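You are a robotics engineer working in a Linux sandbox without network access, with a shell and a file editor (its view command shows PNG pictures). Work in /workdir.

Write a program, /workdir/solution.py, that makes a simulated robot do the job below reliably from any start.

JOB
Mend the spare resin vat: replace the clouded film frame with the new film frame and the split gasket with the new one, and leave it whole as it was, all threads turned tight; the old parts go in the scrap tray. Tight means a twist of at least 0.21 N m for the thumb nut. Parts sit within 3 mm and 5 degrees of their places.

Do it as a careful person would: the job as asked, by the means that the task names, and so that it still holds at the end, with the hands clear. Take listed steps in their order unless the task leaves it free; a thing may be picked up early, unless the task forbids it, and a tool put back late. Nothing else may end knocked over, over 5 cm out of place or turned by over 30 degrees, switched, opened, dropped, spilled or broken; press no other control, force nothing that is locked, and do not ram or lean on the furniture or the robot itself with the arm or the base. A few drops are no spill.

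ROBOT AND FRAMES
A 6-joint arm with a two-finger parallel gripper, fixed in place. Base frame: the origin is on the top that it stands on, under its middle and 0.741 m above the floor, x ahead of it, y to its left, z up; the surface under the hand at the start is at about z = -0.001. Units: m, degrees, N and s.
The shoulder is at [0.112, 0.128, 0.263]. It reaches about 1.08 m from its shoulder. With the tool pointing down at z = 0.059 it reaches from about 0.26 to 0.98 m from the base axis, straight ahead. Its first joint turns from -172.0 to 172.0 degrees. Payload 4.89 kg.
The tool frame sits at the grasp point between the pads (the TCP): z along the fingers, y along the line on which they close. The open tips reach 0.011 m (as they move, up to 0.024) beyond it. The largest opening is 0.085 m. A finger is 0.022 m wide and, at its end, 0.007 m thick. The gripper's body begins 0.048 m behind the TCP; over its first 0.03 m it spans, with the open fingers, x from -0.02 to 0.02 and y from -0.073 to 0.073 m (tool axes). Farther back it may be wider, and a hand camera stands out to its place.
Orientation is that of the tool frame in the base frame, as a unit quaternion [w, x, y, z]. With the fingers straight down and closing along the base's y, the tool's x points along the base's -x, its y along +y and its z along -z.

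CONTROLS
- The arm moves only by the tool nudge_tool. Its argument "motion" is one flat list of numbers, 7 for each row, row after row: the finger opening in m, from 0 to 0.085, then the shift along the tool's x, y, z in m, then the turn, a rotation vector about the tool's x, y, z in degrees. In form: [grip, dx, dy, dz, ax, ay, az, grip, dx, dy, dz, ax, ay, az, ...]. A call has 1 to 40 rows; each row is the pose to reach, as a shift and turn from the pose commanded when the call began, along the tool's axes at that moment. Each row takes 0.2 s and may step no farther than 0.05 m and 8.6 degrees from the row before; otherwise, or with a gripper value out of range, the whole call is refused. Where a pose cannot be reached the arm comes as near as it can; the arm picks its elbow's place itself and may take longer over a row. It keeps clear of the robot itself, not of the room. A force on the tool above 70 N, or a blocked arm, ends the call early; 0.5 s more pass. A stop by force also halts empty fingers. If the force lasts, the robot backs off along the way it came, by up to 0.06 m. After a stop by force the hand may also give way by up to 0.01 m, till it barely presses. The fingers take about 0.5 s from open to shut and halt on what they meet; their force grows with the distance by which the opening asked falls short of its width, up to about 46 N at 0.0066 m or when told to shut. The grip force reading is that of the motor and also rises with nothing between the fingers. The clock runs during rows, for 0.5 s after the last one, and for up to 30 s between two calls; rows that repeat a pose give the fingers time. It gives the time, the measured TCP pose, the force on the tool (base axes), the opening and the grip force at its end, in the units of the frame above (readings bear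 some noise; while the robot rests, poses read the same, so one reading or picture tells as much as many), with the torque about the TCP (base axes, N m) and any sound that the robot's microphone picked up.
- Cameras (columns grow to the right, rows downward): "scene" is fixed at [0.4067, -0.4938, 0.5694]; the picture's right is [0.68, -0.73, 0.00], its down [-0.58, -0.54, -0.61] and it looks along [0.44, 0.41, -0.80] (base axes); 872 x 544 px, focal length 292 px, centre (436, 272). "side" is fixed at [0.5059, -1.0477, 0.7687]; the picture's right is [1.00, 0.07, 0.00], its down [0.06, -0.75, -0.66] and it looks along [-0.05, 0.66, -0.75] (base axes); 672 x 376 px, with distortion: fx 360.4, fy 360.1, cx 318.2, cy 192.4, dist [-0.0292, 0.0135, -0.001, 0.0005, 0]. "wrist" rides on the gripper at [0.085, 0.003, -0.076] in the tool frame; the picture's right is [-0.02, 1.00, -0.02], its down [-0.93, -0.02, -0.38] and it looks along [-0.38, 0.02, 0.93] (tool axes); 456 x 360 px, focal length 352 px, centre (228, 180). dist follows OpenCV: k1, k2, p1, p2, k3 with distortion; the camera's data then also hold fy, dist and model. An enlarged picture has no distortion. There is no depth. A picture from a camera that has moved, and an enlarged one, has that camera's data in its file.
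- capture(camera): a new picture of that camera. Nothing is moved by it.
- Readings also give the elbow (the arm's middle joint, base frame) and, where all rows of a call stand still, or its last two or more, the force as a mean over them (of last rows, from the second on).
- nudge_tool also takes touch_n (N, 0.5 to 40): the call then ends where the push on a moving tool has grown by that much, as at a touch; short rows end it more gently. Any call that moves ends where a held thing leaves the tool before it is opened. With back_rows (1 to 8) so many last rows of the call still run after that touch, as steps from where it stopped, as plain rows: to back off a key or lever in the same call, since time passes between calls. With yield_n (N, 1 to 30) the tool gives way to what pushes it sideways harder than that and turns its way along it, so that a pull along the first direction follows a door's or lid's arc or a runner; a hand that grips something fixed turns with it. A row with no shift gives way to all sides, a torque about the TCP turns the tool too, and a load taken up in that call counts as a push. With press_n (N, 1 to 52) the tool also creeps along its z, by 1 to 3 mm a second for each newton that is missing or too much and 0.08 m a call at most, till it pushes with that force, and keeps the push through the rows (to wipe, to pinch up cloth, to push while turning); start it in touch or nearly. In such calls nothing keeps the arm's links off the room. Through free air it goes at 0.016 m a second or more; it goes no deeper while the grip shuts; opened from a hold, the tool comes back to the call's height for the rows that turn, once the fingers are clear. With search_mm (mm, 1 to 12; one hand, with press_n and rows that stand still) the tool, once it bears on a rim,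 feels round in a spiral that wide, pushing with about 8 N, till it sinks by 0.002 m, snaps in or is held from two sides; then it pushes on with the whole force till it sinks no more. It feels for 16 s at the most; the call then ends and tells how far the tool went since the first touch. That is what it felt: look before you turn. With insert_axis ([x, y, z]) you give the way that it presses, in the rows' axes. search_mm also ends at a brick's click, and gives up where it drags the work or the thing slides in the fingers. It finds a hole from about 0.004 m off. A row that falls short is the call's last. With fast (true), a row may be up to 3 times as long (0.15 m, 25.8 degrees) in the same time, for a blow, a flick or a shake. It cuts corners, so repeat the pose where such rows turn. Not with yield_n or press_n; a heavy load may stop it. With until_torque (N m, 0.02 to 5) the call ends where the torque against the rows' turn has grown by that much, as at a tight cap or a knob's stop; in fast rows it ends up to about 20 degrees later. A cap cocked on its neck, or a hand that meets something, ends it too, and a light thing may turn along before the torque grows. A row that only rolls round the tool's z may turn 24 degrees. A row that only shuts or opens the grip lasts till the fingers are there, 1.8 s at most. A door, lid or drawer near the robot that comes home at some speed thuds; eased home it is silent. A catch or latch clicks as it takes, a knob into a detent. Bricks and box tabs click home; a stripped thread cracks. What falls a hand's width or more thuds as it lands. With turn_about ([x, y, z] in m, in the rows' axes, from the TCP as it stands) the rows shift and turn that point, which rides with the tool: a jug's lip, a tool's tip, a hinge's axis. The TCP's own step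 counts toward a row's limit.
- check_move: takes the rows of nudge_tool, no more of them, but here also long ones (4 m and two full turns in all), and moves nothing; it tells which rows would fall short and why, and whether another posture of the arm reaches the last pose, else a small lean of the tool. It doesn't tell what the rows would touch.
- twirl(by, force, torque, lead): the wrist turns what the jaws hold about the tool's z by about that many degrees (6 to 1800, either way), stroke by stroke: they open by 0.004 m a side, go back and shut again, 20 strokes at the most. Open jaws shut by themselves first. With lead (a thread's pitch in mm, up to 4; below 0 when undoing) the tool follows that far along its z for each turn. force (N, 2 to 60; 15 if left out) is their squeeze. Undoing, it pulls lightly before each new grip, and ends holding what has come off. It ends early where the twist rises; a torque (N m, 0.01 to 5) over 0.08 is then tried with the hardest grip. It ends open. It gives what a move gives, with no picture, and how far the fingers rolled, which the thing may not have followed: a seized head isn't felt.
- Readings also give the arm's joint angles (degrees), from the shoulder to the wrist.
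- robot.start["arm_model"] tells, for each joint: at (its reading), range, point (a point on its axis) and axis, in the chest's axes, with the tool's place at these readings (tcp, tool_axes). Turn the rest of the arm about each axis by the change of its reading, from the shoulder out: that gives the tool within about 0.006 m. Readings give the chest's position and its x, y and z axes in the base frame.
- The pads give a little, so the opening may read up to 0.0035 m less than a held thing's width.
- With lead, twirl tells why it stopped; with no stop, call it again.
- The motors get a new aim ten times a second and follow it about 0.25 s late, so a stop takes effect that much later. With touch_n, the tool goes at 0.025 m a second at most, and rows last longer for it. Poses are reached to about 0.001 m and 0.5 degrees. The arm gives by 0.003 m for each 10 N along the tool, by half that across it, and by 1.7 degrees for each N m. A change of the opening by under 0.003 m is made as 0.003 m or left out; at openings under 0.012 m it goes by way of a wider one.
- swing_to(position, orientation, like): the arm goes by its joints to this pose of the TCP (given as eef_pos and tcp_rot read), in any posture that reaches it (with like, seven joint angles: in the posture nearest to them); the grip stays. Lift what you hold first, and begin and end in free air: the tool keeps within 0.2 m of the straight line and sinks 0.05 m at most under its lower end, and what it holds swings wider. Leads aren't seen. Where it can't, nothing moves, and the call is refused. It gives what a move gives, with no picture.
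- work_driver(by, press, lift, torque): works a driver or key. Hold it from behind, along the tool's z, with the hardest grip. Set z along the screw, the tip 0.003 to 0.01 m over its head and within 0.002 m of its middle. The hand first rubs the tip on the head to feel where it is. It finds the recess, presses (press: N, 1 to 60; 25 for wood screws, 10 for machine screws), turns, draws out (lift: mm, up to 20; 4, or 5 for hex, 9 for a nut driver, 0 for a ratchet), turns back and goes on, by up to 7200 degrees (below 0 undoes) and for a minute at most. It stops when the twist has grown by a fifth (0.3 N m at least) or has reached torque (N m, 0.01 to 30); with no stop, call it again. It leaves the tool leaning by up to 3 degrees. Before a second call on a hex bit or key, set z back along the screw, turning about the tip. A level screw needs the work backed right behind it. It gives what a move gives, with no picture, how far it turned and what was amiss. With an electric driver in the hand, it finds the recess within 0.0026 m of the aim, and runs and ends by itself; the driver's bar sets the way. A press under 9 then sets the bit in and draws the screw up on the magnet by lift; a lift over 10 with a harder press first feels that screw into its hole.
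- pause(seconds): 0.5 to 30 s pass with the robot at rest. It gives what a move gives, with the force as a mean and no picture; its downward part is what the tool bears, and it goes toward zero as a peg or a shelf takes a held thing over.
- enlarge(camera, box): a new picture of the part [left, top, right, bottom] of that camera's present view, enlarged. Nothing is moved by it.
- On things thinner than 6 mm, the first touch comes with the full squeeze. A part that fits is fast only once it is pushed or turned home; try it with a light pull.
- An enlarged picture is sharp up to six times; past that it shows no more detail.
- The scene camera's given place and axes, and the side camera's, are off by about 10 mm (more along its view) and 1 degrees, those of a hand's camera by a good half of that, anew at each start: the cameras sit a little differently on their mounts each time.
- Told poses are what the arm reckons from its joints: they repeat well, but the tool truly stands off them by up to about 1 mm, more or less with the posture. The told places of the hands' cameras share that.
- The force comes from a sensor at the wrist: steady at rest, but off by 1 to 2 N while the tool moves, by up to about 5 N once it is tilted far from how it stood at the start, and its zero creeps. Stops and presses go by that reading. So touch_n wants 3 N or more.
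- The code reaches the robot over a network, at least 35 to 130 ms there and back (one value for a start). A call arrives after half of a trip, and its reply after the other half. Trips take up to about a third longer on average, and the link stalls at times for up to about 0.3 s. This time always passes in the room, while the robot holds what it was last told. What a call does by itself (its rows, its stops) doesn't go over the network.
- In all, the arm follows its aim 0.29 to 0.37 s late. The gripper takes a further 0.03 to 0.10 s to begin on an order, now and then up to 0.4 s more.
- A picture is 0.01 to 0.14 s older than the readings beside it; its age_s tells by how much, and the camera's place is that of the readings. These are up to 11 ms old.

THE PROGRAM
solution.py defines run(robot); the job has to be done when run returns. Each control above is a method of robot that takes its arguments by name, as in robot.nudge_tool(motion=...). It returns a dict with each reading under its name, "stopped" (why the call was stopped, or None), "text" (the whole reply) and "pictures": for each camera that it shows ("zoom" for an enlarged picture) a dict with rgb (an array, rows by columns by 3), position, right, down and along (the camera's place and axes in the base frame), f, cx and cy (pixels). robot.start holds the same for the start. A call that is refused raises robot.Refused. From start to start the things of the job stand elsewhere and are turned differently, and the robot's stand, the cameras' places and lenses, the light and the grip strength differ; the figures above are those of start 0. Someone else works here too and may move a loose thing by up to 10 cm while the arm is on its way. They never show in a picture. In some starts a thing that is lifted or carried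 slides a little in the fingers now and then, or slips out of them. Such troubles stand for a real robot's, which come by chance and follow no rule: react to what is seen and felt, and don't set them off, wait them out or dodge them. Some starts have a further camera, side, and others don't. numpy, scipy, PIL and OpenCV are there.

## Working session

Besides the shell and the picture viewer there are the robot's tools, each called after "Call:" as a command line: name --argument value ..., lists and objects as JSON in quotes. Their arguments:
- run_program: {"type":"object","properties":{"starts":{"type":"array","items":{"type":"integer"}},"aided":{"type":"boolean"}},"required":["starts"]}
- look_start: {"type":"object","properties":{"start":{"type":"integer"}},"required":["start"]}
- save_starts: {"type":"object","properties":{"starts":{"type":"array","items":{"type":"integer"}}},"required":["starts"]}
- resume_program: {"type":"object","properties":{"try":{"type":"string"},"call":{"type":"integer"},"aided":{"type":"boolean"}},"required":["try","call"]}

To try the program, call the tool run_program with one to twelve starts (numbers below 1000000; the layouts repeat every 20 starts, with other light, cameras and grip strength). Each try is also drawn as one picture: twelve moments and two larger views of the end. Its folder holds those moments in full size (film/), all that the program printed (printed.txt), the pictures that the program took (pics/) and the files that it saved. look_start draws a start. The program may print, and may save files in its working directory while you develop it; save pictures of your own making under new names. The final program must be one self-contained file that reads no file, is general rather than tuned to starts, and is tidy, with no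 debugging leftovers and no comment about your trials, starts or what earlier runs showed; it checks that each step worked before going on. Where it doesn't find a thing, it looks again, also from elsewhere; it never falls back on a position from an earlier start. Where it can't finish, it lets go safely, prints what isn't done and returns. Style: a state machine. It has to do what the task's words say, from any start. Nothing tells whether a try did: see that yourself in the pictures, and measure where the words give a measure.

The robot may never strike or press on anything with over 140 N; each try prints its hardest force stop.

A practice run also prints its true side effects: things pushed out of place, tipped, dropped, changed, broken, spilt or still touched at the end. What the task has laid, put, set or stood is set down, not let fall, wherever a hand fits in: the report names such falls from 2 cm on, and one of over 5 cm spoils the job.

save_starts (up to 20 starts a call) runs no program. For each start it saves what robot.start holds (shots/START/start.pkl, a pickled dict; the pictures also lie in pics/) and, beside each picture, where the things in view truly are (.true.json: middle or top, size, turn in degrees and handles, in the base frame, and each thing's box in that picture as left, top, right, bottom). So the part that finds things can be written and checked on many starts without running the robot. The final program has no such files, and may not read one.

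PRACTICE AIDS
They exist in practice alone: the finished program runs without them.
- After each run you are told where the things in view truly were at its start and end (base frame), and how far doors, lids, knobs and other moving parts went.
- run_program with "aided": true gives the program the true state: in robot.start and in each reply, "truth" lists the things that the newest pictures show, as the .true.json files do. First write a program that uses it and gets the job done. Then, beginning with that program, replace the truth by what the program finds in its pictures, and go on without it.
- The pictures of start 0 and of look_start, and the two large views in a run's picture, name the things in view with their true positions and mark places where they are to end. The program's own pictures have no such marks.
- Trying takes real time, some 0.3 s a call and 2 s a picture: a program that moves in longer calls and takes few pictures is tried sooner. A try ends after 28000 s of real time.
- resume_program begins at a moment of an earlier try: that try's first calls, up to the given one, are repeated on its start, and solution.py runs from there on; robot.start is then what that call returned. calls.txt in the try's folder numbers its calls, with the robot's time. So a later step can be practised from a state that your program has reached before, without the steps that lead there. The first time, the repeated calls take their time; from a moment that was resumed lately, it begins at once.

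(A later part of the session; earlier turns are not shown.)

Call:
run_program --starts '[420,421,422,423,424,425,426,427,428,429]'

```text
start 420: the program ran to its end; ended at 563 s after 404 calls; force stops 0; side effects: none; picture: runs/079_start420/film.png
truly, at the start (base frame, m): vat carrier middle [0.406, -0.241, 0.029], turned 2.0 degrees; new film frame middle [0.244, -0.274, 0.011], turned -25.0 degrees; new gasket middle [0.307, -0.137, 0.016], turned -25.0 degrees; vat body middle [0.406, -0.241, 0.031], turned 2.0 degrees; dust cover middle [0.406, -0.242, 0.054], turned 2.0 degrees; thumb nut middle [0.32, -0.244, 0.056], turned 2.0 degrees; thumb nut middle [0.492, -0.238, 0.056], turned -170.0 degrees; clouded film frame middle [0.406, -0.24, 0.02], turned 2.0 degrees; split gasket middle [0.406, -0.24, 0.023], turned 2.0 degrees; scrap tray top [0.705, -0.563, 0.002], turned -48.0 degrees; leaflet middle [0.589, -0.1, 0.123], turned -43.0 degrees
truly, at the end (base frame, m): vat carrier middle [0.566, -0.377, 0.03], turned 28.0 degrees; new film frame middle [0.436, -0.479, 0.016], turned 2.0 degrees; new gasket middle [0.432, -0.329, 0.018], turned 2.0 degrees; vat body middle [0.566, -0.377, 0.033], turned 29.0 degrees; dust cover middle [0.33, -0.432, 0.012], turned 62.0 degrees; thumb nut middle [0.491, -0.418, 0.059], turned 29.0 degrees; thumb nut middle [0.642, -0.336, 0.055], turned -143.0 degrees; clouded film frame middle [0.566, -0.377, 0.021], turned 29.0 degrees; split gasket middle [0.566, -0.377, 0.024], turned 29.0 degrees; scrap tray top [0.705, -0.563, 0.002], turned -48.0 degrees; leaflet middle [0.589, -0.1, 0.123], turned -43.0 degrees; scrap tray middle [0.705, -0.563, 0.013], turned -48.0 degrees
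Stopped: the new frame is stuck under the vat. Not done: stand the vat free, take the first nut off, take the second nut off, take the body off, scrap the split gasket, scrap the clouded frame, fit the new frame, fit the new gasket, fit the body, tighten the first nut, tighten the second nut, put the vat back, fit the cover, check the work.

start 421: the program ran to its end; ended at 451 s after 329 calls; force stops 0; side effects: none; picture: runs/079_start421/film.png
truly, at the start (base frame, m): vat carrier middle [0.358, -0.32, 0.028], turned -46.0 degrees; new film frame middle [0.225, -0.281, 0.008], turned -34.0 degrees; new gasket middle [0.309, -0.157, 0.01], turned -34.0 degrees; vat body middle [0.358, -0.32, 0.031], turned -46.0 degrees; dust cover middle [0.358, -0.32, 0.054], turned -46.0 degrees; thumb nut middle [0.297, -0.258, 0.056], turned -46.0 degrees; thumb nut middle [0.42, -0.383, 0.056], turned -30.0 degrees; clouded film frame middle [0.358, -0.32, 0.019], turned -46.0 degrees; split gasket middle [0.358, -0.32, 0.022], turned -46.0 degrees; scrap tray top [0.697, -0.574, 0.002], turned -38.0 degrees; leaflet middle [0.66, -0.119, 0.136], turned -41.0 degrees
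truly, at the end (base frame, m): vat carrier middle [0.488, -0.41, 0.028], turned -28.0 degrees; new film frame middle [0.225, -0.281, 0.008], turned -34.0 degrees; new gasket middle [0.39, -0.269, 0.01], turned -16.0 degrees; vat body middle [0.488, -0.409, 0.03], turned -27.0 degrees; dust cover middle [0.328, -0.453, 0.01], turned -46.0 degrees; thumb nut middle [0.41, -0.369, 0.055], turned -28.0 degrees; thumb nut middle [0.566, -0.45, 0.056], turned -12.0 degrees; clouded film frame middle [0.488, -0.41, 0.019], turned -28.0 degrees; split gasket middle [0.488, -0.41, 0.021], turned -28.0 degrees; scrap tray top [0.697, -0.574, 0.002], turned -38.0 degrees; leaflet middle [0.66, -0.119, 0.136], turned -41.0 degrees
Stopped: the new gasket is stuck under the vat. Not done: stand the vat free, take the first nut off, take the second nut off, take the body off, scrap the split gasket, scrap the clouded frame, fit the new frame, fit the new gasket, fit the body, tighten the first nut, tighten the second nut, put the vat back, fit the cover, check the work.

start 422: the program ran to its end; ended at 1253 s after 856 calls; force stops 0; side effects: none; picture: runs/079_start422/film.png
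truly, at the start (base frame, m): vat carrier middle [0.287, 0.6, 0.025], turned -99.0 degrees; new film frame middle [0.339, 0.765, 0.004], turned -111.0 degrees; new gasket middle [0.479, 0.71, 0.004], turned -111.0 degrees; vat body middle [0.287, 0.6, 0.027], turned -99.0 degrees; dust cover middle [0.287, 0.599, 0.051], turned -99.0 degrees; thumb nut middle [0.301, 0.686, 0.054], turned -99.0 degrees; thumb nut middle [0.273, 0.512, 0.052], turned 57.0 degrees; clouded film frame middle [0.287, 0.6, 0.016], turned -99.0 degrees; split gasket middle [0.287, 0.6, 0.019], turned -99.0 degrees; scrap tray top [0.051, 0.353, -0.002], turned -139.0 degrees; scrap tray middle [0.051, 0.353, 0.01], turned -139.0 degrees
truly, at the end (base frame, m): vat carrier middle [0.285, 0.599, 0.024], turned -98.0 degrees; new film frame middle [0.285, 0.599, 0.015], turned -98.0 degrees; new gasket middle [0.286, 0.6, 0.017], turned -98.0 degrees; vat body middle [0.285, 0.6, 0.026], turned -98.0 degrees; dust cover middle [0.285, 0.599, 0.049], turned -98.0 degrees; thumb nut middle [0.297, 0.686, 0.051], turned 24.0 degrees; thumb nut middle [0.272, 0.512, 0.051], turned 38.0 degrees; clouded film frame middle [0.092, 0.306, 0.008], turned 42.0 degrees; split gasket middle [0.012, 0.397, 0.008], turned -138.0 degrees; scrap tray top [0.051, 0.352, -0.002], turned -139.0 degrees; scrap tray middle [0.051, 0.352, 0.01], turned -139.0 degrees; leaflet middle [0.44, 0.318, 0.118], turned -123.0 degrees
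The vat is mended.

start 423: the program ran to its end; ended at 1419 s after 944 calls; force stops 0; side effects: none; picture: runs/079_start423/film.png
truly, at the start (base frame, m): vat carrier middle [0.518, 0.028, 0.03], turned 10.0 degrees; new film frame middle [0.372, 0.051, 0.009], turned 3.0 degrees; new gasket middle [0.363, 0.201, 0.009], turned 3.0 degrees; vat body middle [0.518, 0.028, 0.032], turned 10.0 degrees; dust cover middle [0.518, 0.028, 0.056], turned 10.0 degrees; thumb nut middle [0.428, 0.013, 0.06], turned 167.0 degrees; thumb nut middle [0.608, 0.044, 0.059], turned -29.0 degrees; clouded film frame middle [0.518, 0.028, 0.02], turned 10.0 degrees; split gasket middle [0.518, 0.028, 0.023], turned 10.0 degrees; scrap tray top [0.879, 0.179, 0.002], turned 4.0 degrees; scrap tray middle [0.879, 0.179, 0.012], turned 4.0 degrees
truly, at the end (base frame, m): vat carrier middle [0.518, 0.028, 0.029], turned 10.0 degrees; new film frame middle [0.519, 0.028, 0.019], turned 9.0 degrees; new gasket middle [0.519, 0.028, 0.022], turned 10.0 degrees; vat body middle [0.518, 0.028, 0.031], turned 10.0 degrees; dust cover middle [0.518, 0.029, 0.055], turned 10.0 degrees; thumb nut middle [0.428, 0.013, 0.057], turned 83.0 degrees; thumb nut middle [0.608, 0.043, 0.057], turned 127.0 degrees; clouded film frame middle [0.875, 0.242, 0.012], turned 4.0 degrees; split gasket middle [0.883, 0.115, 0.012], turned 4.0 degrees; scrap tray top [0.88, 0.179, 0.002], turned 4.0 degrees; scrap tray middle [0.88, 0.179, 0.012], turned 4.0 degrees
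The vat is mended.

start 424: the program ran to its end; ended at 501 s after 373 calls; force stops 0; side effects: none; picture: runs/079_start424/film.png
truly, at the start (base frame, m): vat carrier middle [0.189, -0.613, 0.02], turned -34.0 degrees; new film frame middle [0.065, -0.463, 0.002], turned -66.0 degrees; new gasket middle [0.202, -0.402, 0.001], turned -66.0 degrees; vat body middle [0.189, -0.613, 0.023], turned -34.0 degrees; dust cover middle [0.19, -0.613, 0.046], turned -34.0 degrees; thumb nut middle [0.116, -0.564, 0.048], turned -132.0 degrees; thumb nut middle [0.263, -0.663, 0.049], turned 47.0 degrees; clouded film frame middle [0.189, -0.613, 0.011], turned -34.0 degrees; split gasket middle [0.189, -0.613, 0.014], turned -34.0 degrees; scrap tray top [0.201, -0.878, -0.006], turned -92.0 degrees; leaflet middle [0.543, -0.676, 0.122], turned -92.0 degrees
truly, at the end (base frame, m): vat carrier middle [0.24, -0.644, 0.02], turned 6.0 degrees; new film frame middle [0.049, -0.604, 0.002], turned -29.0 degrees; new gasket middle [0.202, -0.402, 0.001], turned -66.0 degrees; vat body middle [0.239, -0.644, 0.023], turned 6.0 degrees; dust cover middle [0.405, -0.229, 0.003], turned -34.0 degrees; thumb nut middle [0.152, -0.653, 0.048], turned -92.0 degrees; thumb nut middle [0.328, -0.635, 0.049], turned 87.0 degrees; clouded film frame middle [0.241, -0.645, 0.011], turned 6.0 degrees; split gasket middle [0.24, -0.644, 0.014], turned 6.0 degrees; scrap tray top [0.201, -0.878, -0.006], turned -92.0 degrees; scrap tray middle [0.201, -0.878, 0.006], turned -92.0 degrees
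Stopped: the new frame is stuck under the vat. Not done: stand the vat free, take the first nut off, take the second nut off, take the body off, scrap the split gasket, scrap the clouded frame, fit the new frame, fit the new gasket, fit the body, tighten the first nut, tighten the second nut, put the vat back, fit the cover, check the work.

start 425: the program ran to its end; ended at 1238 s after 849 calls; force stops 0; side effects: none; picture: runs/079_start425/film.png
truly, at the start (base frame, m): vat carrier middle [0.501, -0.125, 0.024], turned -9.0 degrees; new film frame middle [0.344, -0.032, 0.004], turned -7.0 degrees; new gasket middle [0.363, 0.117, 0.004], turned -7.0 degrees; vat body middle [0.501, -0.125, 0.026], turned -9.0 degrees; dust cover middle [0.502, -0.125, 0.049], turned -9.0 degrees; thumb nut middle [0.416, -0.111, 0.053], turned -43.0 degrees; thumb nut middle [0.587, -0.138, 0.05], turned -9.0 degrees; clouded film frame middle [0.501, -0.125, 0.015], turned -9.0 degrees; split gasket middle [0.501, -0.125, 0.018], turned -9.0 degrees; scrap tray top [0.863, -0.032, -0.003], turned 4.0 degrees; leaflet middle [0.655, 0.295, 0.131], turned -7.0 degrees
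truly, at the end (base frame, m): vat carrier middle [0.499, -0.123, 0.023], turned -10.0 degrees; new film frame middle [0.499, -0.123, 0.014], turned -10.0 degrees; new gasket middle [0.499, -0.122, 0.017], turned -10.0 degrees; vat body middle [0.499, -0.122, 0.025], turned -10.0 degrees; dust cover middle [0.499, -0.122, 0.048], turned -10.0 degrees; thumb nut middle [0.413, -0.108, 0.05], turned -105.0 degrees; thumb nut middle [0.585, -0.138, 0.05], turned -180.0 degrees; clouded film frame middle [0.86, 0.028, 0.008], turned 4.0 degrees; split gasket middle [0.869, -0.091, 0.008], turned 5.0 degrees; scrap tray top [0.864, -0.032, -0.003], turned 4.0 degrees; scrap tray middle [0.864, -0.032, 0.009], turned 4.0 degrees; leaflet middle [0.655, 0.295, 0.131], turned -7.0 degrees
The vat is mended.

start 426: the program ran to its end; ended at 1051 s after 725 calls; force stops 0; side effects: none; picture: runs/079_start426/film.png
truly, at the start (base frame, m): vat carrier middle [0.633, 0.363, 0.023], turned -137.0 degrees; new film frame middle [0.853, 0.51, 0.003], turned -170.0 degrees; new gasket middle [0.878, 0.362, 0.003], turned -170.0 degrees; vat body middle [0.633, 0.363, 0.025], turned -137.0 degrees; dust cover middle [0.633, 0.363, 0.048], turned -137.0 degrees; thumb nut middle [0.698, 0.424, 0.05], turned -137.0 degrees; thumb nut middle [0.569, 0.301, 0.05], turned -5.0 degrees; clouded film frame middle [0.633, 0.363, 0.013], turned -137.0 degrees; split gasket middle [0.633, 0.363, 0.016], turned -137.0 degrees; scrap tray top [0.252, 0.314, -0.004], turned 177.0 degrees; leaflet middle [0.682, 0.086, 0.123], turned -152.0 degrees; scrap tray middle [0.252, 0.314, 0.007], turned 177.0 degrees
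truly, at the end (base frame, m): vat carrier middle [0.634, 0.36, 0.023], turned -138.0 degrees; new film frame middle [0.634, 0.36, 0.013], turned -138.0 degrees; new gasket middle [0.635, 0.361, 0.016], turned -138.0 degrees; vat body middle [0.634, 0.36, 0.025], turned -138.0 degrees; dust cover middle [0.634, 0.359, 0.048], turned -138.0 degrees; thumb nut middle [0.7, 0.42, 0.05], turned -21.0 degrees; thumb nut middle [0.568, 0.301, 0.05], turned 126.0 degrees; clouded film frame middle [0.255, 0.374, 0.007], turned -3.0 degrees; split gasket middle [0.248, 0.252, 0.007], turned -3.0 degrees; scrap tray top [0.252, 0.314, -0.004], turned 177.0 degrees; scrap tray middle [0.252, 0.314, 0.007], turned 177.0 degrees
The vat is mended.

start 427: the program ran to its end; ended at 519 s after 405 calls; force stops 0; side effects: none; picture: runs/079_start427/film.png
truly, at the start (base frame, m): vat carrier middle [0.344, -0.841, 0.034], turned 43.0 degrees; new film frame middle [0.293, -0.821, 0.009], turned 89.0 degrees; new gasket middle [0.113, -0.826, 0.008], turned 90.0 degrees; vat body middle [0.344, -0.84, 0.038], turned 43.0 degrees; dust cover middle [0.343, -0.84, 0.061], turned 43.0 degrees; thumb nut middle [0.279, -0.9, 0.061], turned -114.0 degrees; thumb nut middle [0.405, -0.781, 0.065], turned 47.0 degrees; clouded film frame middle [0.346, -0.841, 0.028], turned 43.0 degrees; split gasket middle [0.345, -0.841, 0.03], turned 43.0 degrees; scrap tray top [0.237, -0.434, 0.002], turned -104.0 degrees; scrap tray middle [0.237, -0.434, 0.014], turned -104.0 degrees
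truly, at the end (base frame, m): vat carrier middle [0.145, -0.65, 0.031], turned 1.0 degrees; new film frame middle [0.122, -0.622, 0.009], turned 32.0 degrees; new gasket middle [0.113, -0.826, 0.008], turned 90.0 degrees; vat body middle [0.146, -0.649, 0.038], turned 1.0 degrees; dust cover middle [0.366, -0.205, 0.01], turned 84.0 degrees; thumb nut middle [0.058, -0.65, 0.062], turned -146.0 degrees; thumb nut middle [0.231, -0.647, 0.063], turned 90.0 degrees; clouded film frame middle [0.146, -0.651, 0.027], turned 1.0 degrees; split gasket middle [0.146, -0.65, 0.03], turned 1.0 degrees; scrap tray top [0.24, -0.408, 0.002], turned -106.0 degrees
Stopped: the new frame is not to be seen. Not done: stand the vat free, take the first nut off, take the second nut off, take the body off, scrap the split gasket, scrap the clouded frame, fit the new frame, fit the new gasket, fit the body, tighten the first nut, tighten the second nut, put the vat back, fit the cover, check the work.

start 428: the program ran to its end; ended at 1201 s after 772 calls; force stops 0; side effects: none; picture: runs/079_start428/film.png
truly, at the start (base frame, m): vat carrier middle [0.283, -0.506, 0.022], turned -48.0 degrees; new film frame middle [0.216, -0.326, 0.001], turned -44.0 degrees; new gasket middle [0.32, -0.218, 0.001], turned -44.0 degrees; vat body middle [0.283, -0.506, 0.024], turned -48.0 degrees; dust cover middle [0.283, -0.507, 0.047], turned -48.0 degrees; thumb nut middle [0.224, -0.443, 0.05], turned 112.0 degrees; thumb nut middle [0.342, -0.571, 0.048], turned -48.0 degrees; clouded film frame middle [0.283, -0.506, 0.013], turned -48.0 degrees; split gasket middle [0.283, -0.506, 0.016], turned -48.0 degrees; scrap tray top [0.574, -0.627,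 -0.005], turned -32.0 degrees; leaflet middle [0.616, -0.206, 0.124], turned -33.0 degrees; scrap tray middle [0.574, -0.627, 0.005], turned -32.0 degrees
truly, at the end (base frame, m): vat carrier middle [0.282, -0.504, 0.02], turned -48.0 degrees; new film frame middle [0.282, -0.504, 0.011], turned -48.0 degrees; new gasket middle [0.282, -0.505, 0.014], turned -48.0 degrees; vat body middle [0.283, -0.504, 0.022], turned -48.0 degrees; dust cover middle [0.283, -0.503, 0.045], turned -48.0 degrees; thumb nut middle [0.223, -0.44, 0.047], turned -62.0 degrees; thumb nut middle [0.34, -0.568, 0.047], turned 22.0 degrees; clouded film frame middle [0.544, -0.678, 0.005], turned 148.0 degrees; split gasket middle [0.607, -0.575, 0.005], turned -32.0 degrees; scrap tray top [0.574, -0.627, -0.005], turned -32.0 degrees; scrap tray middle [0.574, -0.627, 0.005], turned -32.0 degrees; leaflet middle [0.616, -0.206, 0.124], turned -33.0 degrees
The vat is mended.

start 429: the program ran to its end; ended at 1230 s after 820 calls; force stops 0; side effects: none; picture: runs/079_start429/film.png
truly, at the start (base frame, m): vat carrier middle [0.768, 0.007, 0.023], turned 154.0 degrees; new film frame middle [0.884, -0.065, 0.003], turned 162.0 degrees; new gasket middle [0.856, -0.204, 0.003], turned 172.0 degrees; vat body middle [0.768, 0.007, 0.025], turned 154.0 degrees; dust cover middle [0.767, 0.007, 0.048], turned 154.0 degrees; thumb nut middle [0.845, -0.031, 0.05], turned -60.0 degrees; thumb nut middle [0.689, 0.045, 0.05], turned 75.0 degrees; clouded film frame middle [0.768, 0.007, 0.014], turned 154.0 degrees; split gasket middle [0.768, 0.007, 0.017], turned 154.0 degrees; scrap tray top [0.397, -0.065, -0.004], turned -98.0 degrees; scrap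 tray middle [0.397, -0.065, 0.007], turned -98.0 degrees; leaflet middle [0.489, -0.38, 0.128], turned -164.0 degrees
truly, at the end (base frame, m): vat carrier middle [0.768, 0.007, 0.022], turned 153.0 degrees; new film frame middle [0.769, 0.007, 0.013], turned 153.0 degrees; new gasket middle [0.768, 0.008, 0.016], turned 154.0 degrees; vat body middle [0.768, 0.008, 0.024], turned 153.0 degrees; dust cover middle [0.767, 0.008, 0.047], turned 154.0 degrees; thumb nut middle [0.846, -0.032, 0.049], turned -134.0 degrees; thumb nut middle [0.691, 0.046, 0.049], turned 7.0 degrees; clouded film frame middle [0.457, -0.074, 0.006], turned 82.0 degrees; split gasket middle [0.337, -0.058, 0.006], turned 82.0 degrees; scrap tray top [0.397, -0.065, -0.004], turned -98.0 degrees; scrap tray middle [0.397, -0.065, 0.007], turned -98.0 degrees; leaflet middle [0.489, -0.38, 0.128], turned -164.0 degrees
The vat is mended.
```

```bash
cd /workdir && cmp solution.py tmp/final_079.py && echo same && ls runs | tail -12
```

```text
same
077_start418
078_start418
079_start420
079_start421
079_start422
079_start423
079_start424
079_start425
079_start426
079_start427
079_start428
079_start429
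```

View /workdir/runs/079_start420/film.png

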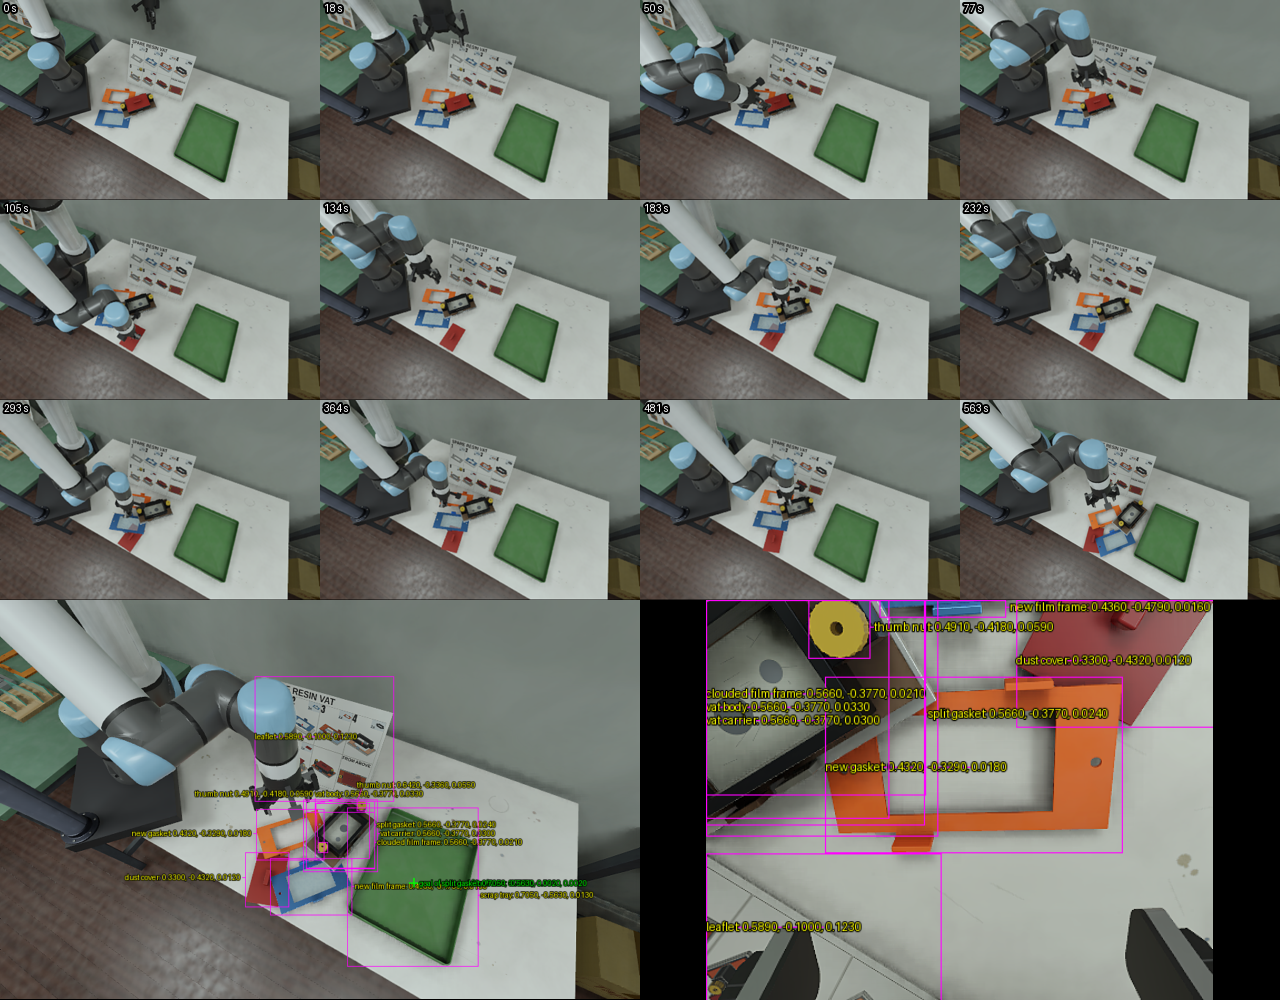

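Call:
run_program --starts '[430,431,432,433,434,435,436,437,438,439]'

```text
start 430: the program ran to its end; ended at 1198 s after 757 calls; force stops 0; side effects: none; picture: runs/080_start430/film.png
truly, at the start (base frame, m): vat carrier middle [0.589, 0.155, 0.028], turned 39.0 degrees; new film frame middle [0.348, 0.106, 0.008], turned 25.0 degrees; new gasket middle [0.285, 0.242, 0.008], turned 25.0 degrees; vat body middle [0.589, 0.155, 0.03], turned 39.0 degrees; dust cover middle [0.589, 0.155, 0.054], turned 39.0 degrees; thumb nut middle [0.52, 0.099, 0.056], turned 39.0 degrees; thumb nut middle [0.659, 0.211, 0.056], turned -10.0 degrees; clouded film frame middle [0.589, 0.155, 0.019], turned 39.0 degrees; split gasket middle [0.589, 0.155, 0.022], turned 39.0 degrees; scrap tray top [0.841, 0.317, 0.002], turned 11.0 degrees
truly, at the end (base frame, m): vat carrier middle [0.586, 0.155, 0.028], turned 38.0 degrees; new film frame middle [0.587, 0.155, 0.019], turned 38.0 degrees; new gasket middle [0.585, 0.155, 0.022], turned 39.0 degrees; vat body middle [0.587, 0.155, 0.03], turned 38.0 degrees; dust cover middle [0.587, 0.155, 0.054], turned 38.0 degrees; thumb nut middle [0.516, 0.1, 0.056], turned -12.0 degrees; thumb nut middle [0.656, 0.21, 0.056], turned -40.0 degrees; clouded film frame middle [0.831, 0.379, 0.012], turned 11.0 degrees; split gasket middle [0.854, 0.258, 0.012], turned -169.0 degrees; scrap tray top [0.842, 0.317, 0.002], turned 11.0 degrees; scrap tray middle [0.842, 0.317, 0.012], turned 11.0 degrees
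The vat is mended.

start 431: the program ran to its end; ended at 1313 s after 818 calls; force stops 0; side effects: none; picture: runs/080_start431/film.png
truly, at the start (base frame, m): vat carrier middle [0.323, 0.08, 0.039], turned -28.0 degrees; new film frame middle [0.312, 0.129, 0.01], turned 10.0 degrees; new gasket middle [0.287, 0.277, 0.01], turned 9.0 degrees; vat body middle [0.324, 0.08, 0.043], turned -27.0 degrees; dust cover middle [0.325, 0.081, 0.067], turned -28.0 degrees; thumb nut middle [0.242, 0.125, 0.066], turned 35.0 degrees; thumb nut middle [0.404, 0.039, 0.072], turned -28.0 degrees; clouded film frame middle [0.324, 0.079, 0.031], turned -27.0 degrees; split gasket middle [0.324, 0.079, 0.034], turned -27.0 degrees; scrap tray top [0.817, 0.278, 0.003], turned -5.0 degrees
truly, at the end (base frame, m): vat carrier middle [0.325, 0.08, 0.03], turned -28.0 degrees; new film frame middle [0.325, 0.08, 0.021], turned -28.0 degrees; new gasket middle [0.325, 0.08, 0.024], turned -28.0 degrees; vat body middle [0.324, 0.081, 0.032], turned -28.0 degrees; dust cover middle [0.325, 0.081, 0.057], turned -28.0 degrees; thumb nut middle [0.243, 0.123, 0.059], turned 4.0 degrees; thumb nut middle [0.406, 0.037, 0.059], turned 178.0 degrees; clouded film frame middle [0.824, 0.344, 0.014], turned -5.0 degrees; split gasket middle [0.813, 0.217, 0.014], turned -5.0 degrees; scrap tray top [0.817, 0.278, 0.003], turned -5.0 degrees; scrap tray middle [0.817, 0.278, 0.014], turned -5.0 degrees
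The vat is mended.

start 432: the program ran to its end; ended at 1406 s after 1007 calls; force stops 0; side effects: none; picture: runs/080_start432/film.png
truly, at the start (base frame, m): vat carrier middle [0.182, 0.398, 0.035], turned 59.0 degrees; new film frame middle [0.128, 0.283, 0.015], turned 63.0 degrees; new gasket middle [-0.006, 0.352, 0.011], turned 60.0 degrees; vat body middle [0.181, 0.399, 0.038], turned 59.0 degrees; dust cover middle [0.18, 0.401, 0.061], turned 59.0 degrees; thumb nut middle [0.135, 0.322, 0.065], turned 24.0 degrees; thumb nut middle [0.226, 0.477, 0.064], turned -64.0 degrees; clouded film frame middle [0.182, 0.398, 0.026], turned 59.0 degrees; split gasket middle [0.182, 0.399, 0.029], turned 59.0 degrees; scrap tray top [0.448, 0.762, 0.004], turned 37.0 degrees
truly, at the end (base frame, m): vat carrier middle [0.172, 0.412, 0.031], turned 60.0 degrees; new film frame middle [0.173, 0.412, 0.021], turned 60.0 degrees; new gasket middle [0.172, 0.412, 0.024], turned 60.0 degrees; vat body middle [0.172, 0.412, 0.033], turned 60.0 degrees; dust cover middle [0.172, 0.411, 0.057], turned 60.0 degrees; thumb nut middle [0.127, 0.334, 0.059], turned 71.0 degrees; thumb nut middle [0.218, 0.49, 0.059], turned -172.0 degrees; clouded film frame middle [0.488, 0.714, 0.015], turned 37.0 degrees; split gasket middle [0.411, 0.814, 0.015], turned 37.0 degrees; scrap tray top [0.449, 0.763, 0.004], turned 37.0 degrees; scrap tray middle [0.449, 0.763, 0.016], turned 37.0 degrees
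The vat is mended.

start 433: the program ran to its end; ended at 1089 s after 708 calls; force stops 0; side effects: none; picture: runs/080_start433/film.png
truly, at the start (base frame, m): vat carrier middle [0.16, -0.665, 0.029], turned 119.0 degrees; new film frame middle [0.239, -0.873, 0.009], turned 99.0 degrees; new gasket middle [0.091, -0.895, 0.009], turned 99.0 degrees; vat body middle [0.16, -0.665, 0.031], turned 119.0 degrees; dust cover middle [0.16, -0.665, 0.054], turned 119.0 degrees; thumb nut middle [0.204, -0.742, 0.057], turned 108.0 degrees; thumb nut middle [0.117, -0.587, 0.057], turned 155.0 degrees; clouded film frame middle [0.16, -0.665, 0.02], turned 119.0 degrees; split gasket middle [0.16, -0.665, 0.022], turned 119.0 degrees; scrap tray top [0.182, -0.282, 0.003], turned 99.0 degrees
truly, at the end (base frame, m): vat carrier middle [0.16, -0.664, 0.029], turned 119.0 degrees; new film frame middle [0.16, -0.664, 0.02], turned 119.0 degrees; new gasket middle [0.16, -0.665, 0.022], turned 119.0 degrees; vat body middle [0.159, -0.665, 0.031], turned 119.0 degrees; dust cover middle [0.16, -0.664, 0.054], turned 119.0 degrees; thumb nut middle [0.203, -0.742, 0.056], turned -171.0 degrees; thumb nut middle [0.117, -0.587, 0.056], turned -125.0 degrees; clouded film frame middle [0.242, -0.272, 0.013], turned 99.0 degrees; split gasket middle [0.125, -0.315, 0.013], turned -81.0 degrees; scrap tray top [0.182, -0.282, 0.003], turned 99.0 degrees; scrap tray middle [0.182, -0.282, 0.013], turned 99.0 degrees
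The vat is mended.

start 434: the program ran to its end; ended at 1166 s after 760 calls; force stops 0; side effects: none; picture: runs/080_start434/film.png
truly, at the start (base frame, m): vat carrier middle [0.63, 0.144, 0.027], turned 168.0 degrees; new film frame middle [0.918, 0.033, 0.008], turned 170.0 degrees; new gasket middle [0.891, -0.115, 0.008], turned 170.0 degrees; vat body middle [0.63, 0.144, 0.029], turned 168.0 degrees; dust cover middle [0.63, 0.144, 0.053], turned 168.0 degrees; thumb nut middle [0.716, 0.126, 0.054], turned 168.0 degrees; thumb nut middle [0.544, 0.161, 0.055], turned 3.0 degrees; clouded film frame middle [0.63, 0.144, 0.018], turned 168.0 degrees; split gasket middle [0.63, 0.144, 0.021], turned 168.0 degrees; scrap tray top [0.311, 0.107, 0.002], turned 168.0 degrees; scrap tray middle [0.311, 0.107, 0.013], turned 168.0 degrees
truly, at the end (base frame, m): vat carrier middle [0.627, 0.139, 0.027], turned 166.0 degrees; new film frame middle [0.627, 0.138, 0.018], turned 166.0 degrees; new gasket middle [0.627, 0.139, 0.021], turned 166.0 degrees; vat body middle [0.627, 0.139, 0.029], turned 166.0 degrees; dust cover middle [0.628, 0.139, 0.053], turned 166.0 degrees; thumb nut middle [0.712, 0.118, 0.054], turned 155.0 degrees; thumb nut middle [0.542, 0.16, 0.054], turned -69.0 degrees; clouded film frame middle [0.324, 0.165, 0.012], turned 168.0 degrees; split gasket middle [0.298, 0.046, 0.012], turned 168.0 degrees; scrap tray top [0.311, 0.107, 0.002], turned 168.0 degrees; scrap tray middle [0.311, 0.107, 0.013], turned 168.0 degrees
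The vat is mended.

start 435: the program ran to its end; ended at 1326 s after 872 calls; force stops 0; side effects: none; picture: runs/080_start435/film.png
truly, at the start (base frame, m): vat carrier middle [0.359, -0.758, 0.037], turned 94.0 degrees; new film frame middle [0.3, -0.806, 0.008], turned 99.0 degrees; new gasket middle [0.152, -0.83, 0.008], turned 99.0 degrees; vat body middle [0.359, -0.759, 0.041], turned 94.0 degrees; dust cover middle [0.359, -0.757, 0.066], turned 94.0 degrees; thumb nut middle [0.366, -0.851, 0.076], turned 24.0 degrees; thumb nut middle [0.353, -0.661, 0.06], turned -178.0 degrees; clouded film frame middle [0.359, -0.76, 0.028], turned 94.0 degrees; split gasket middle [0.359, -0.759, 0.031], turned 94.0 degrees; scrap tray top [0.262, -0.444, 0.001], turned -56.0 degrees; scrap tray middle [0.262, -0.444, 0.012], turned -56.0 degrees
truly, at the end (base frame, m): vat carrier middle [0.36, -0.757, 0.029], turned 93.0 degrees; new film frame middle [0.361, -0.758, 0.019], turned 92.0 degrees; new gasket middle [0.36, -0.758, 0.022], turned 92.0 degrees; vat body middle [0.36, -0.757, 0.032], turned 92.0 degrees; dust cover middle [0.36, -0.757, 0.057], turned 92.0 degrees; thumb nut middle [0.365, -0.853, 0.059], turned -120.0 degrees; thumb nut middle [0.356, -0.662, 0.059], turned -60.0 degrees; clouded film frame middle [0.208, -0.483, 0.012], turned -56.0 degrees; split gasket middle [0.318, -0.408, 0.012], turned 124.0 degrees; scrap tray top [0.262, -0.444, 0.001], turned -56.0 degrees; leaflet middle [-0.08, -0.565, 0.128], turned 97.0 degrees; scrap tray middle [0.262, -0.444, 0.012], turned -56.0 degrees
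The vat is mended.

start 436: the program ran to its end; ended at 1159 s after 921 calls; force stops 0; side effects: none; picture: runs/080_start436/film.png
truly, at the start (base frame, m): vat carrier middle [0.11, 0.731, 0.031], turned -121.0 degrees; new film frame middle [0.262, 0.953, 0.01], turned -133.0 degrees; new gasket middle [0.372, 0.851, 0.01], turned -133.0 degrees; vat body middle [0.11, 0.731, 0.034], turned -121.0 degrees; dust cover middle [0.11, 0.731, 0.059], turned -121.0 degrees; thumb nut middle [0.16, 0.812, 0.062], turned -142.0 degrees; thumb nut middle [0.061, 0.649, 0.061], turned -121.0 degrees; clouded film frame middle [0.11, 0.731, 0.021], turned -121.0 degrees; split gasket middle [0.11, 0.731, 0.024], turned -121.0 degrees; scrap tray top [0.002, 0.372, 0.003], turned -127.0 degrees; leaflet middle [0.435, 0.549, 0.133], turned -121.0 degrees
truly, at the end (base frame, m): vat carrier middle [0.11, 0.73, 0.031], turned -121.0 degrees; new film frame middle [0.11, 0.731, 0.021], turned -122.0 degrees; new gasket middle [0.11, 0.731, 0.024], turned -122.0 degrees; vat body middle [0.109, 0.731, 0.033], turned -121.0 degrees; dust cover middle [0.109, 0.73, 0.059], turned -121.0 degrees; thumb nut middle [0.16, 0.812, 0.061], turned -25.0 degrees; thumb nut middle [0.06, 0.649, 0.061], turned 41.0 degrees; clouded film frame middle [0.054, 0.331, 0.014], turned -127.0 degrees; split gasket middle [-0.051, 0.411, 0.014], turned -127.0 degrees; scrap tray top [0.002, 0.372, 0.003], turned -127.0 degrees; scrap tray middle [0.002, 0.372, 0.014], turned -127.0 degrees
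The vat is mended.

start 437: the program ran to its end; ended at 1094 s after 699 calls; force stops 0; side effects: none; picture: runs/080_start437/film.png
truly, at the start (base frame, m): vat carrier middle [0.621, 0.143, 0.022], turned -159.0 degrees; new film frame middle [0.894, 0.155, 0.002], turned -173.0 degrees; new gasket middle [0.914, 0.007, 0.002], turned -173.0 degrees; vat body middle [0.621, 0.143, 0.025], turned -159.0 degrees; dust cover middle [0.621, 0.143, 0.049], turned -159.0 degrees; thumb nut middle [0.707, 0.176, 0.053], turned 116.0 degrees; thumb nut middle [0.534, 0.11, 0.053], turned 126.0 degrees; clouded film frame middle [0.621, 0.143, 0.013], turned -159.0 degrees; split gasket middle [0.621, 0.143, 0.016], turned -159.0 degrees; scrap tray top [0.299, 0.159, -0.005], turned 169.0 degrees; scrap tray middle [0.299, 0.159, 0.006], turned 169.0 degrees
truly, at the end (base frame, m): vat carrier middle [0.62, 0.142, 0.022], turned -159.0 degrees; new film frame middle [0.621, 0.142, 0.013], turned -159.0 degrees; new gasket middle [0.621, 0.142, 0.016], turned -160.0 degrees; vat body middle [0.62, 0.142, 0.024], turned -159.0 degrees; dust cover middle [0.62, 0.141, 0.049], turned -160.0 degrees; thumb nut middle [0.707, 0.175, 0.051], turned -12.0 degrees; thumb nut middle [0.533, 0.11, 0.051], turned 14.0 degrees; clouded film frame middle [0.311, 0.22, 0.006], turned 169.0 degrees; split gasket middle [0.286, 0.095, 0.006], turned -11.0 degrees; scrap tray top [0.298, 0.159, -0.005], turned 169.0 degrees; scrap tray middle [0.298, 0.159, 0.006], turned 169.0 degrees; leaflet middle [0.45, -0.172, 0.12], turned 167.0 degrees
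The vat is mended.

start 438: the program ran to its end; ended at 1255 s after 924 calls; force stops 0; side effects: none; picture: runs/080_start438/film.png
truly, at the start (base frame, m): vat carrier middle [0.119, -0.628, 0.027], turned 120.0 degrees; new film frame middle [0.158, -0.901, 0.008], turned 98.0 degrees; new gasket middle [0.009, -0.924, 0.008], turned 98.0 degrees; vat body middle [0.119, -0.628, 0.03], turned 120.0 degrees; dust cover middle [0.119, -0.628, 0.052], turned 120.0 degrees; thumb nut middle [0.162, -0.703, 0.054], turned 120.0 degrees; thumb nut middle [0.075, -0.553, 0.054], turned 120.0 degrees; clouded film frame middle [0.119, -0.628, 0.018], turned 120.0 degrees; split gasket middle [0.119, -0.628, 0.021], turned 120.0 degrees; scrap tray top [0.126, -0.298, 0.002], turned 83.0 degrees; scrap tray middle [0.126, -0.298, 0.012], turned 83.0 degrees
truly, at the end (base frame, m): vat carrier middle [0.119, -0.625, 0.027], turned 122.0 degrees; new film frame middle [0.118, -0.625, 0.018], turned 122.0 degrees; new gasket middle [0.118, -0.625, 0.021], turned 122.0 degrees; vat body middle [0.119, -0.625, 0.03], turned 122.0 degrees; dust cover middle [0.119, -0.625, 0.052], turned 122.0 degrees; thumb nut middle [0.165, -0.699, 0.054], turned -24.0 degrees; thumb nut middle [0.074, -0.551, 0.054], turned 32.0 degrees; clouded film frame middle [0.185, -0.306, 0.012], turned 83.0 degrees; split gasket middle [0.066, -0.291, 0.012], turned 83.0 degrees; scrap tray top [0.126, -0.299, 0.002], turned 83.0 degrees; scrap tray middle [0.126, -0.299, 0.012], turned 83.0 degrees
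The vat is mended.

start 439: the program ran to its end; ended at 1118 s after 702 calls; force stops 0; side effects: none; picture: runs/080_start439/film.png
truly, at the start (base frame, m): vat carrier middle [0.395, -0.533, 0.028], turned 103.0 degrees; new film frame middle [0.443, -0.802, 0.008], turned 91.0 degrees; new gasket middle [0.293, -0.805, 0.008], turned 91.0 degrees; vat body middle [0.395, -0.533, 0.03], turned 103.0 degrees; dust cover middle [0.395, -0.533, 0.054], turned 103.0 degrees; thumb nut middle [0.416, -0.621, 0.057], turned 175.0 degrees; thumb nut middle [0.373, -0.444, 0.057], turned 30.0 degrees; clouded film frame middle [0.395, -0.533, 0.018], turned 103.0 degrees; split gasket middle [0.395, -0.533, 0.021], turned 103.0 degrees; scrap tray top [0.244, -0.228, 0.001], turned 101.0 degrees
truly, at the end (base frame, m): vat carrier middle [0.395, -0.532, 0.028], turned 103.0 degrees; new film frame middle [0.394, -0.533, 0.018], turned 103.0 degrees; new gasket middle [0.395, -0.533, 0.021], turned 103.0 degrees; vat body middle [0.394, -0.533, 0.03], turned 103.0 degrees; dust cover middle [0.395, -0.534, 0.054], turned 103.0 degrees; thumb nut middle [0.414, -0.621, 0.056], turned 162.0 degrees; thumb nut middle [0.375, -0.444, 0.056], turned -40.0 degrees; clouded film frame middle [0.232, -0.165, 0.011], turned -169.0 degrees; split gasket middle [0.257, -0.289, 0.011], turned 11.0 degrees; scrap tray top [0.243, -0.227, 0.001], turned 101.0 degrees; scrap tray middle [0.243, -0.227, 0.011], turned 101.0 degrees
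The vat is mended.
```

```bash
cd /workdir && ls runs/080_start430 && head -5 runs/080_start430/calls.txt | cut -c1-300 && echo ... && sed -n 600,640p runs/080_start430/calls.txt | cut -c1-260
```

```text
calls.txt
film
film.png
pics
printed.txt
solution.py
1 0.1 s check_move
2 1.5 s nudge_tool
3 1.5 s capture
4 2.4 s capture
5 3.2 s check_move
...
600 940.3 s nudge_tool
601 941.5 s nudge_tool
602 945.8 s nudge_tool
603 946.9 s nudge_tool
604 950.7 s nudge_tool
605 951.8 s nudge_tool
606 953.0 s nudge_tool
607 954.2 s nudge_tool
608 955.3 s nudge_tool
609 956.5 s nudge_tool
610 957.7 s nudge_tool
611 958.8 s nudge_tool
612 960.0 s nudge_tool
613 961.1 s nudge_tool
614 962.3 s nudge_tool
615 963.5 s nudge_tool
616 963.6 s check_move
617 965.5 s nudge_tool
618 965.5 s capture
619 965.8 s check_move
620 970.9 s nudge_tool
621 972.1 s nudge_tool
622 972.1 s capture
623 972.6 s check_move
624 975.0 s nudge_tool
625 975.0 s capture
626 975.2 s check_move
627 980.4 s nudge_tool
628 981.7 s nudge_tool
629 981.8 s capture
630 982.0 s check_move
631 982.3 s check_move
632 982.4 s check_move
633 985.8 s nudge_tool
634 986.9 s nudge_tool
635 988.0 s pause
636 990.4 s nudge_tool
637 991.5 s nudge_tool
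638 992.5 s nudge_tool
639 997.3 s nudge_tool
640 997.7 s check_move
```

```bash
cd /workdir && for d in runs/079_* runs/080_*; do echo "$d: $(grep -ciE 'left the tool|thud|crack|slid' $d/calls.txt)"; done; ls runs/080_start430/film
```

```text
runs/079_start420: 0
runs/079_start421: 0
runs/079_start422: 0
runs/079_start423: 0
runs/079_start424: 0
runs/079_start425: 0
runs/079_start426: 0
runs/079_start427: 0
runs/079_start428: 0
runs/079_start429: 0
runs/080_start430: 0
runs/080_start431: 0
runs/080_start432: 0
runs/080_start433: 0
runs/080_start434: 0
runs/080_start435: 0
runs/080_start436: 0
runs/080_start437: 0
runs/080_start438: 0
runs/080_start439: 0
00_0s.png
01_30s.png
02_80s.png
03_121s.png
04_175s.png
05_284s.png
06_397s.png
07_618s.png
08_726s.png
09_854s.png
10_1056s.png
11_1198s.png
```

View /workdir/runs/080_start432/film.png

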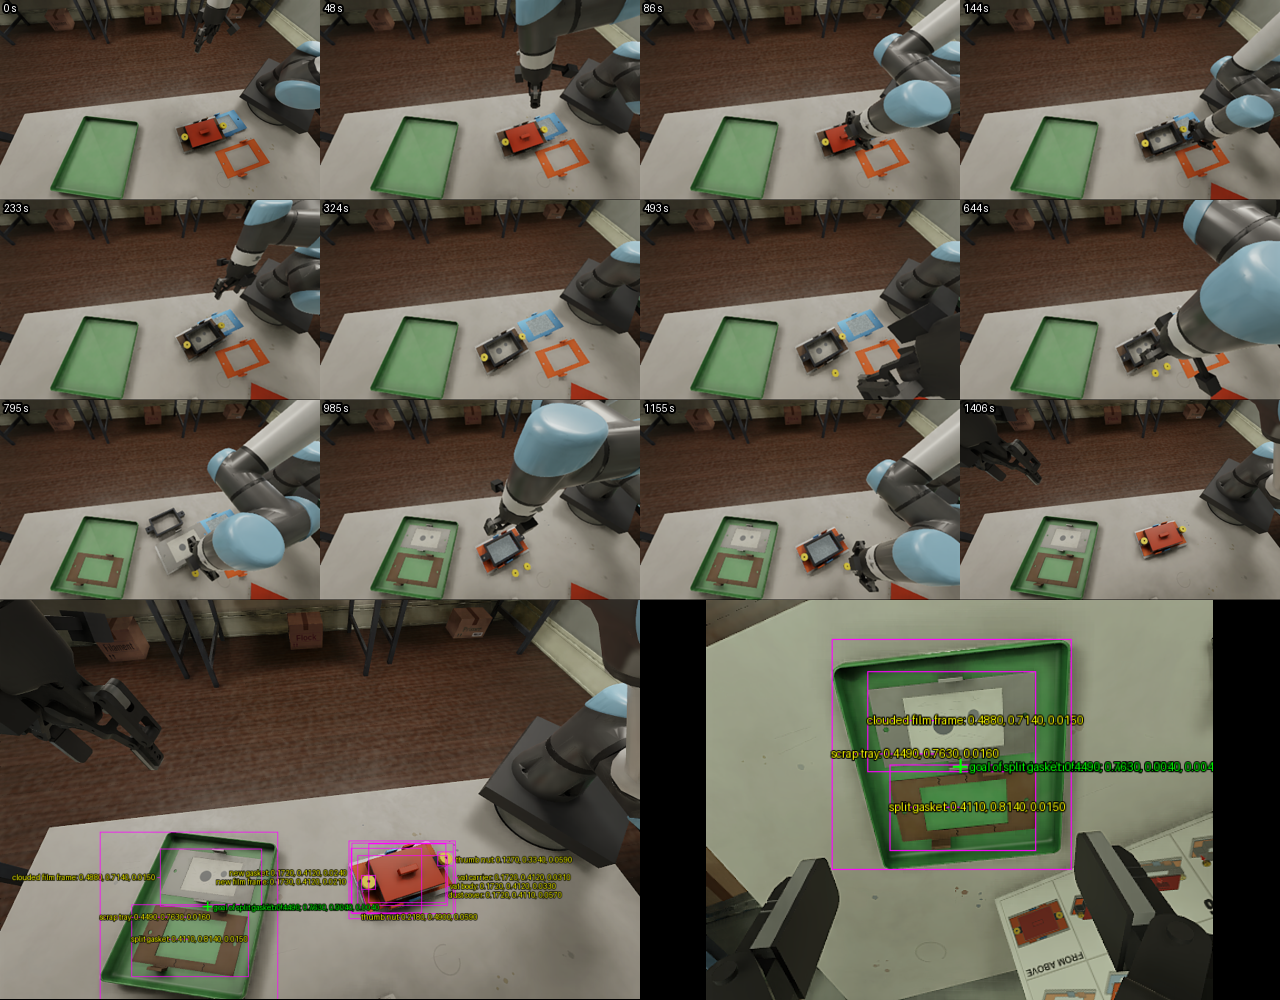

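```bash
cd /workdir && cat > tmp/endm.py <<'EOF'
import glob, sys
from PIL import Image, ImageDraw
dirs = sorted(glob.glob('runs/080_*'))
W,H = 520, 325
m = Image.new('RGB', (W*3, H*4))
for i,d in enumerate(dirs):
    f = sorted(glob.glob(d+'/film/*.png'))[-1]
    im = Image.open(f).convert('RGB').resize((W,H))
    ImageDraw.Draw(im).text((4,4), d[-3:], fill=(255,255,0))
    m.paste(im, (W*(i%3), H*(i//3)))
m.save('tmp/m.png')
EOF
python3 tmp/endm.py
for d in runs/079_* runs/080_*; do echo "$d captures $(grep -c capture $d/calls.txt) pauses $(grep -c pause $d/calls.txt) other: $(awk '{$1=$2=$3=""; print}' $d/calls.txt | sort | uniq -c | grep -vE '(nudge_tool|capture|check_move|pause)$' | tr '\n' ';' | cut -c1-200)"; done; cat mc.py
```

```text
runs/079_start420 captures 88 pauses 5 other: 
runs/079_start421 captures 72 pauses 4 other: 
runs/079_start422 captures 103 pauses 40 other: 
runs/079_start423 captures 114 pauses 60 other: 
runs/079_start424 captures 81 pauses 6 other: 
runs/079_start425 captures 115 pauses 38 other: 
runs/079_start426 captures 91 pauses 39 other: 
runs/079_start427 captures 107 pauses 3 other: 
runs/079_start428 captures 103 pauses 39 other: 
runs/079_start429 captures 111 pauses 40 other: 
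runs/080_start430 captures 99 pauses 42 other: 
runs/080_start431 captures 107 pauses 42 other: 
runs/080_start432 captures 117 pauses 41 other: 
runs/080_start433 captures 90 pauses 38 other: 
runs/080_start434 captures 95 pauses 39 other: 
runs/080_start435 captures 127 pauses 39 other: 
runs/080_start436 captures 91 pauses 40 other: 
runs/080_start437 captures 91 pauses 38 other: 
runs/080_start438 captures 101 pauses 42 other: 
runs/080_start439 captures 91 pauses 35 other: 
"""mc.py RUN cols from to [step] -> tmp/m.png : pictures taken between these call numbers"""
import sys,glob,os,re
from PIL import Image,ImageDraw
run,cols,a,b,*st=sys.argv[1:]; cols=int(cols)
calls=[int(l.split()[0]) for l in open(f'runs/{run}/calls.txt') if 'capture' in l or 'enlarge' in l]
pics=sorted([p for p in glob.glob(f'runs/{run}/pics/*.png') if not os.path.basename(p).startswith('000')],key=lambda f:int(os.path.basename(f).split('_')[0]))
n=min(len(calls),len(pics)); sel=[(c,p) for c,p in zip(calls[-n:],pics[-n:]) if int(a)<=c<=int(b)][::int(st[0]) if st else 1]
ims=[]
for c,p in sel:
    i=Image.open(p).convert('RGB'); i.thumbnail((456,360)); ImageDraw.Draw(i).text((3,3),str(c)+' '+os.path.basename(p),fill=(255,255,0)); ims.append(i)
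w=max(i.width for i in ims);h=max(i.height for i in ims)
M=Image.new('RGB',(w*cols,h*((len(ims)+cols-1)//cols)))
for k,i in enumerate(ims): M.paste(i,(k%cols*w,k//cols*h))
M.save('tmp/m.png'); print(len(ims))
```

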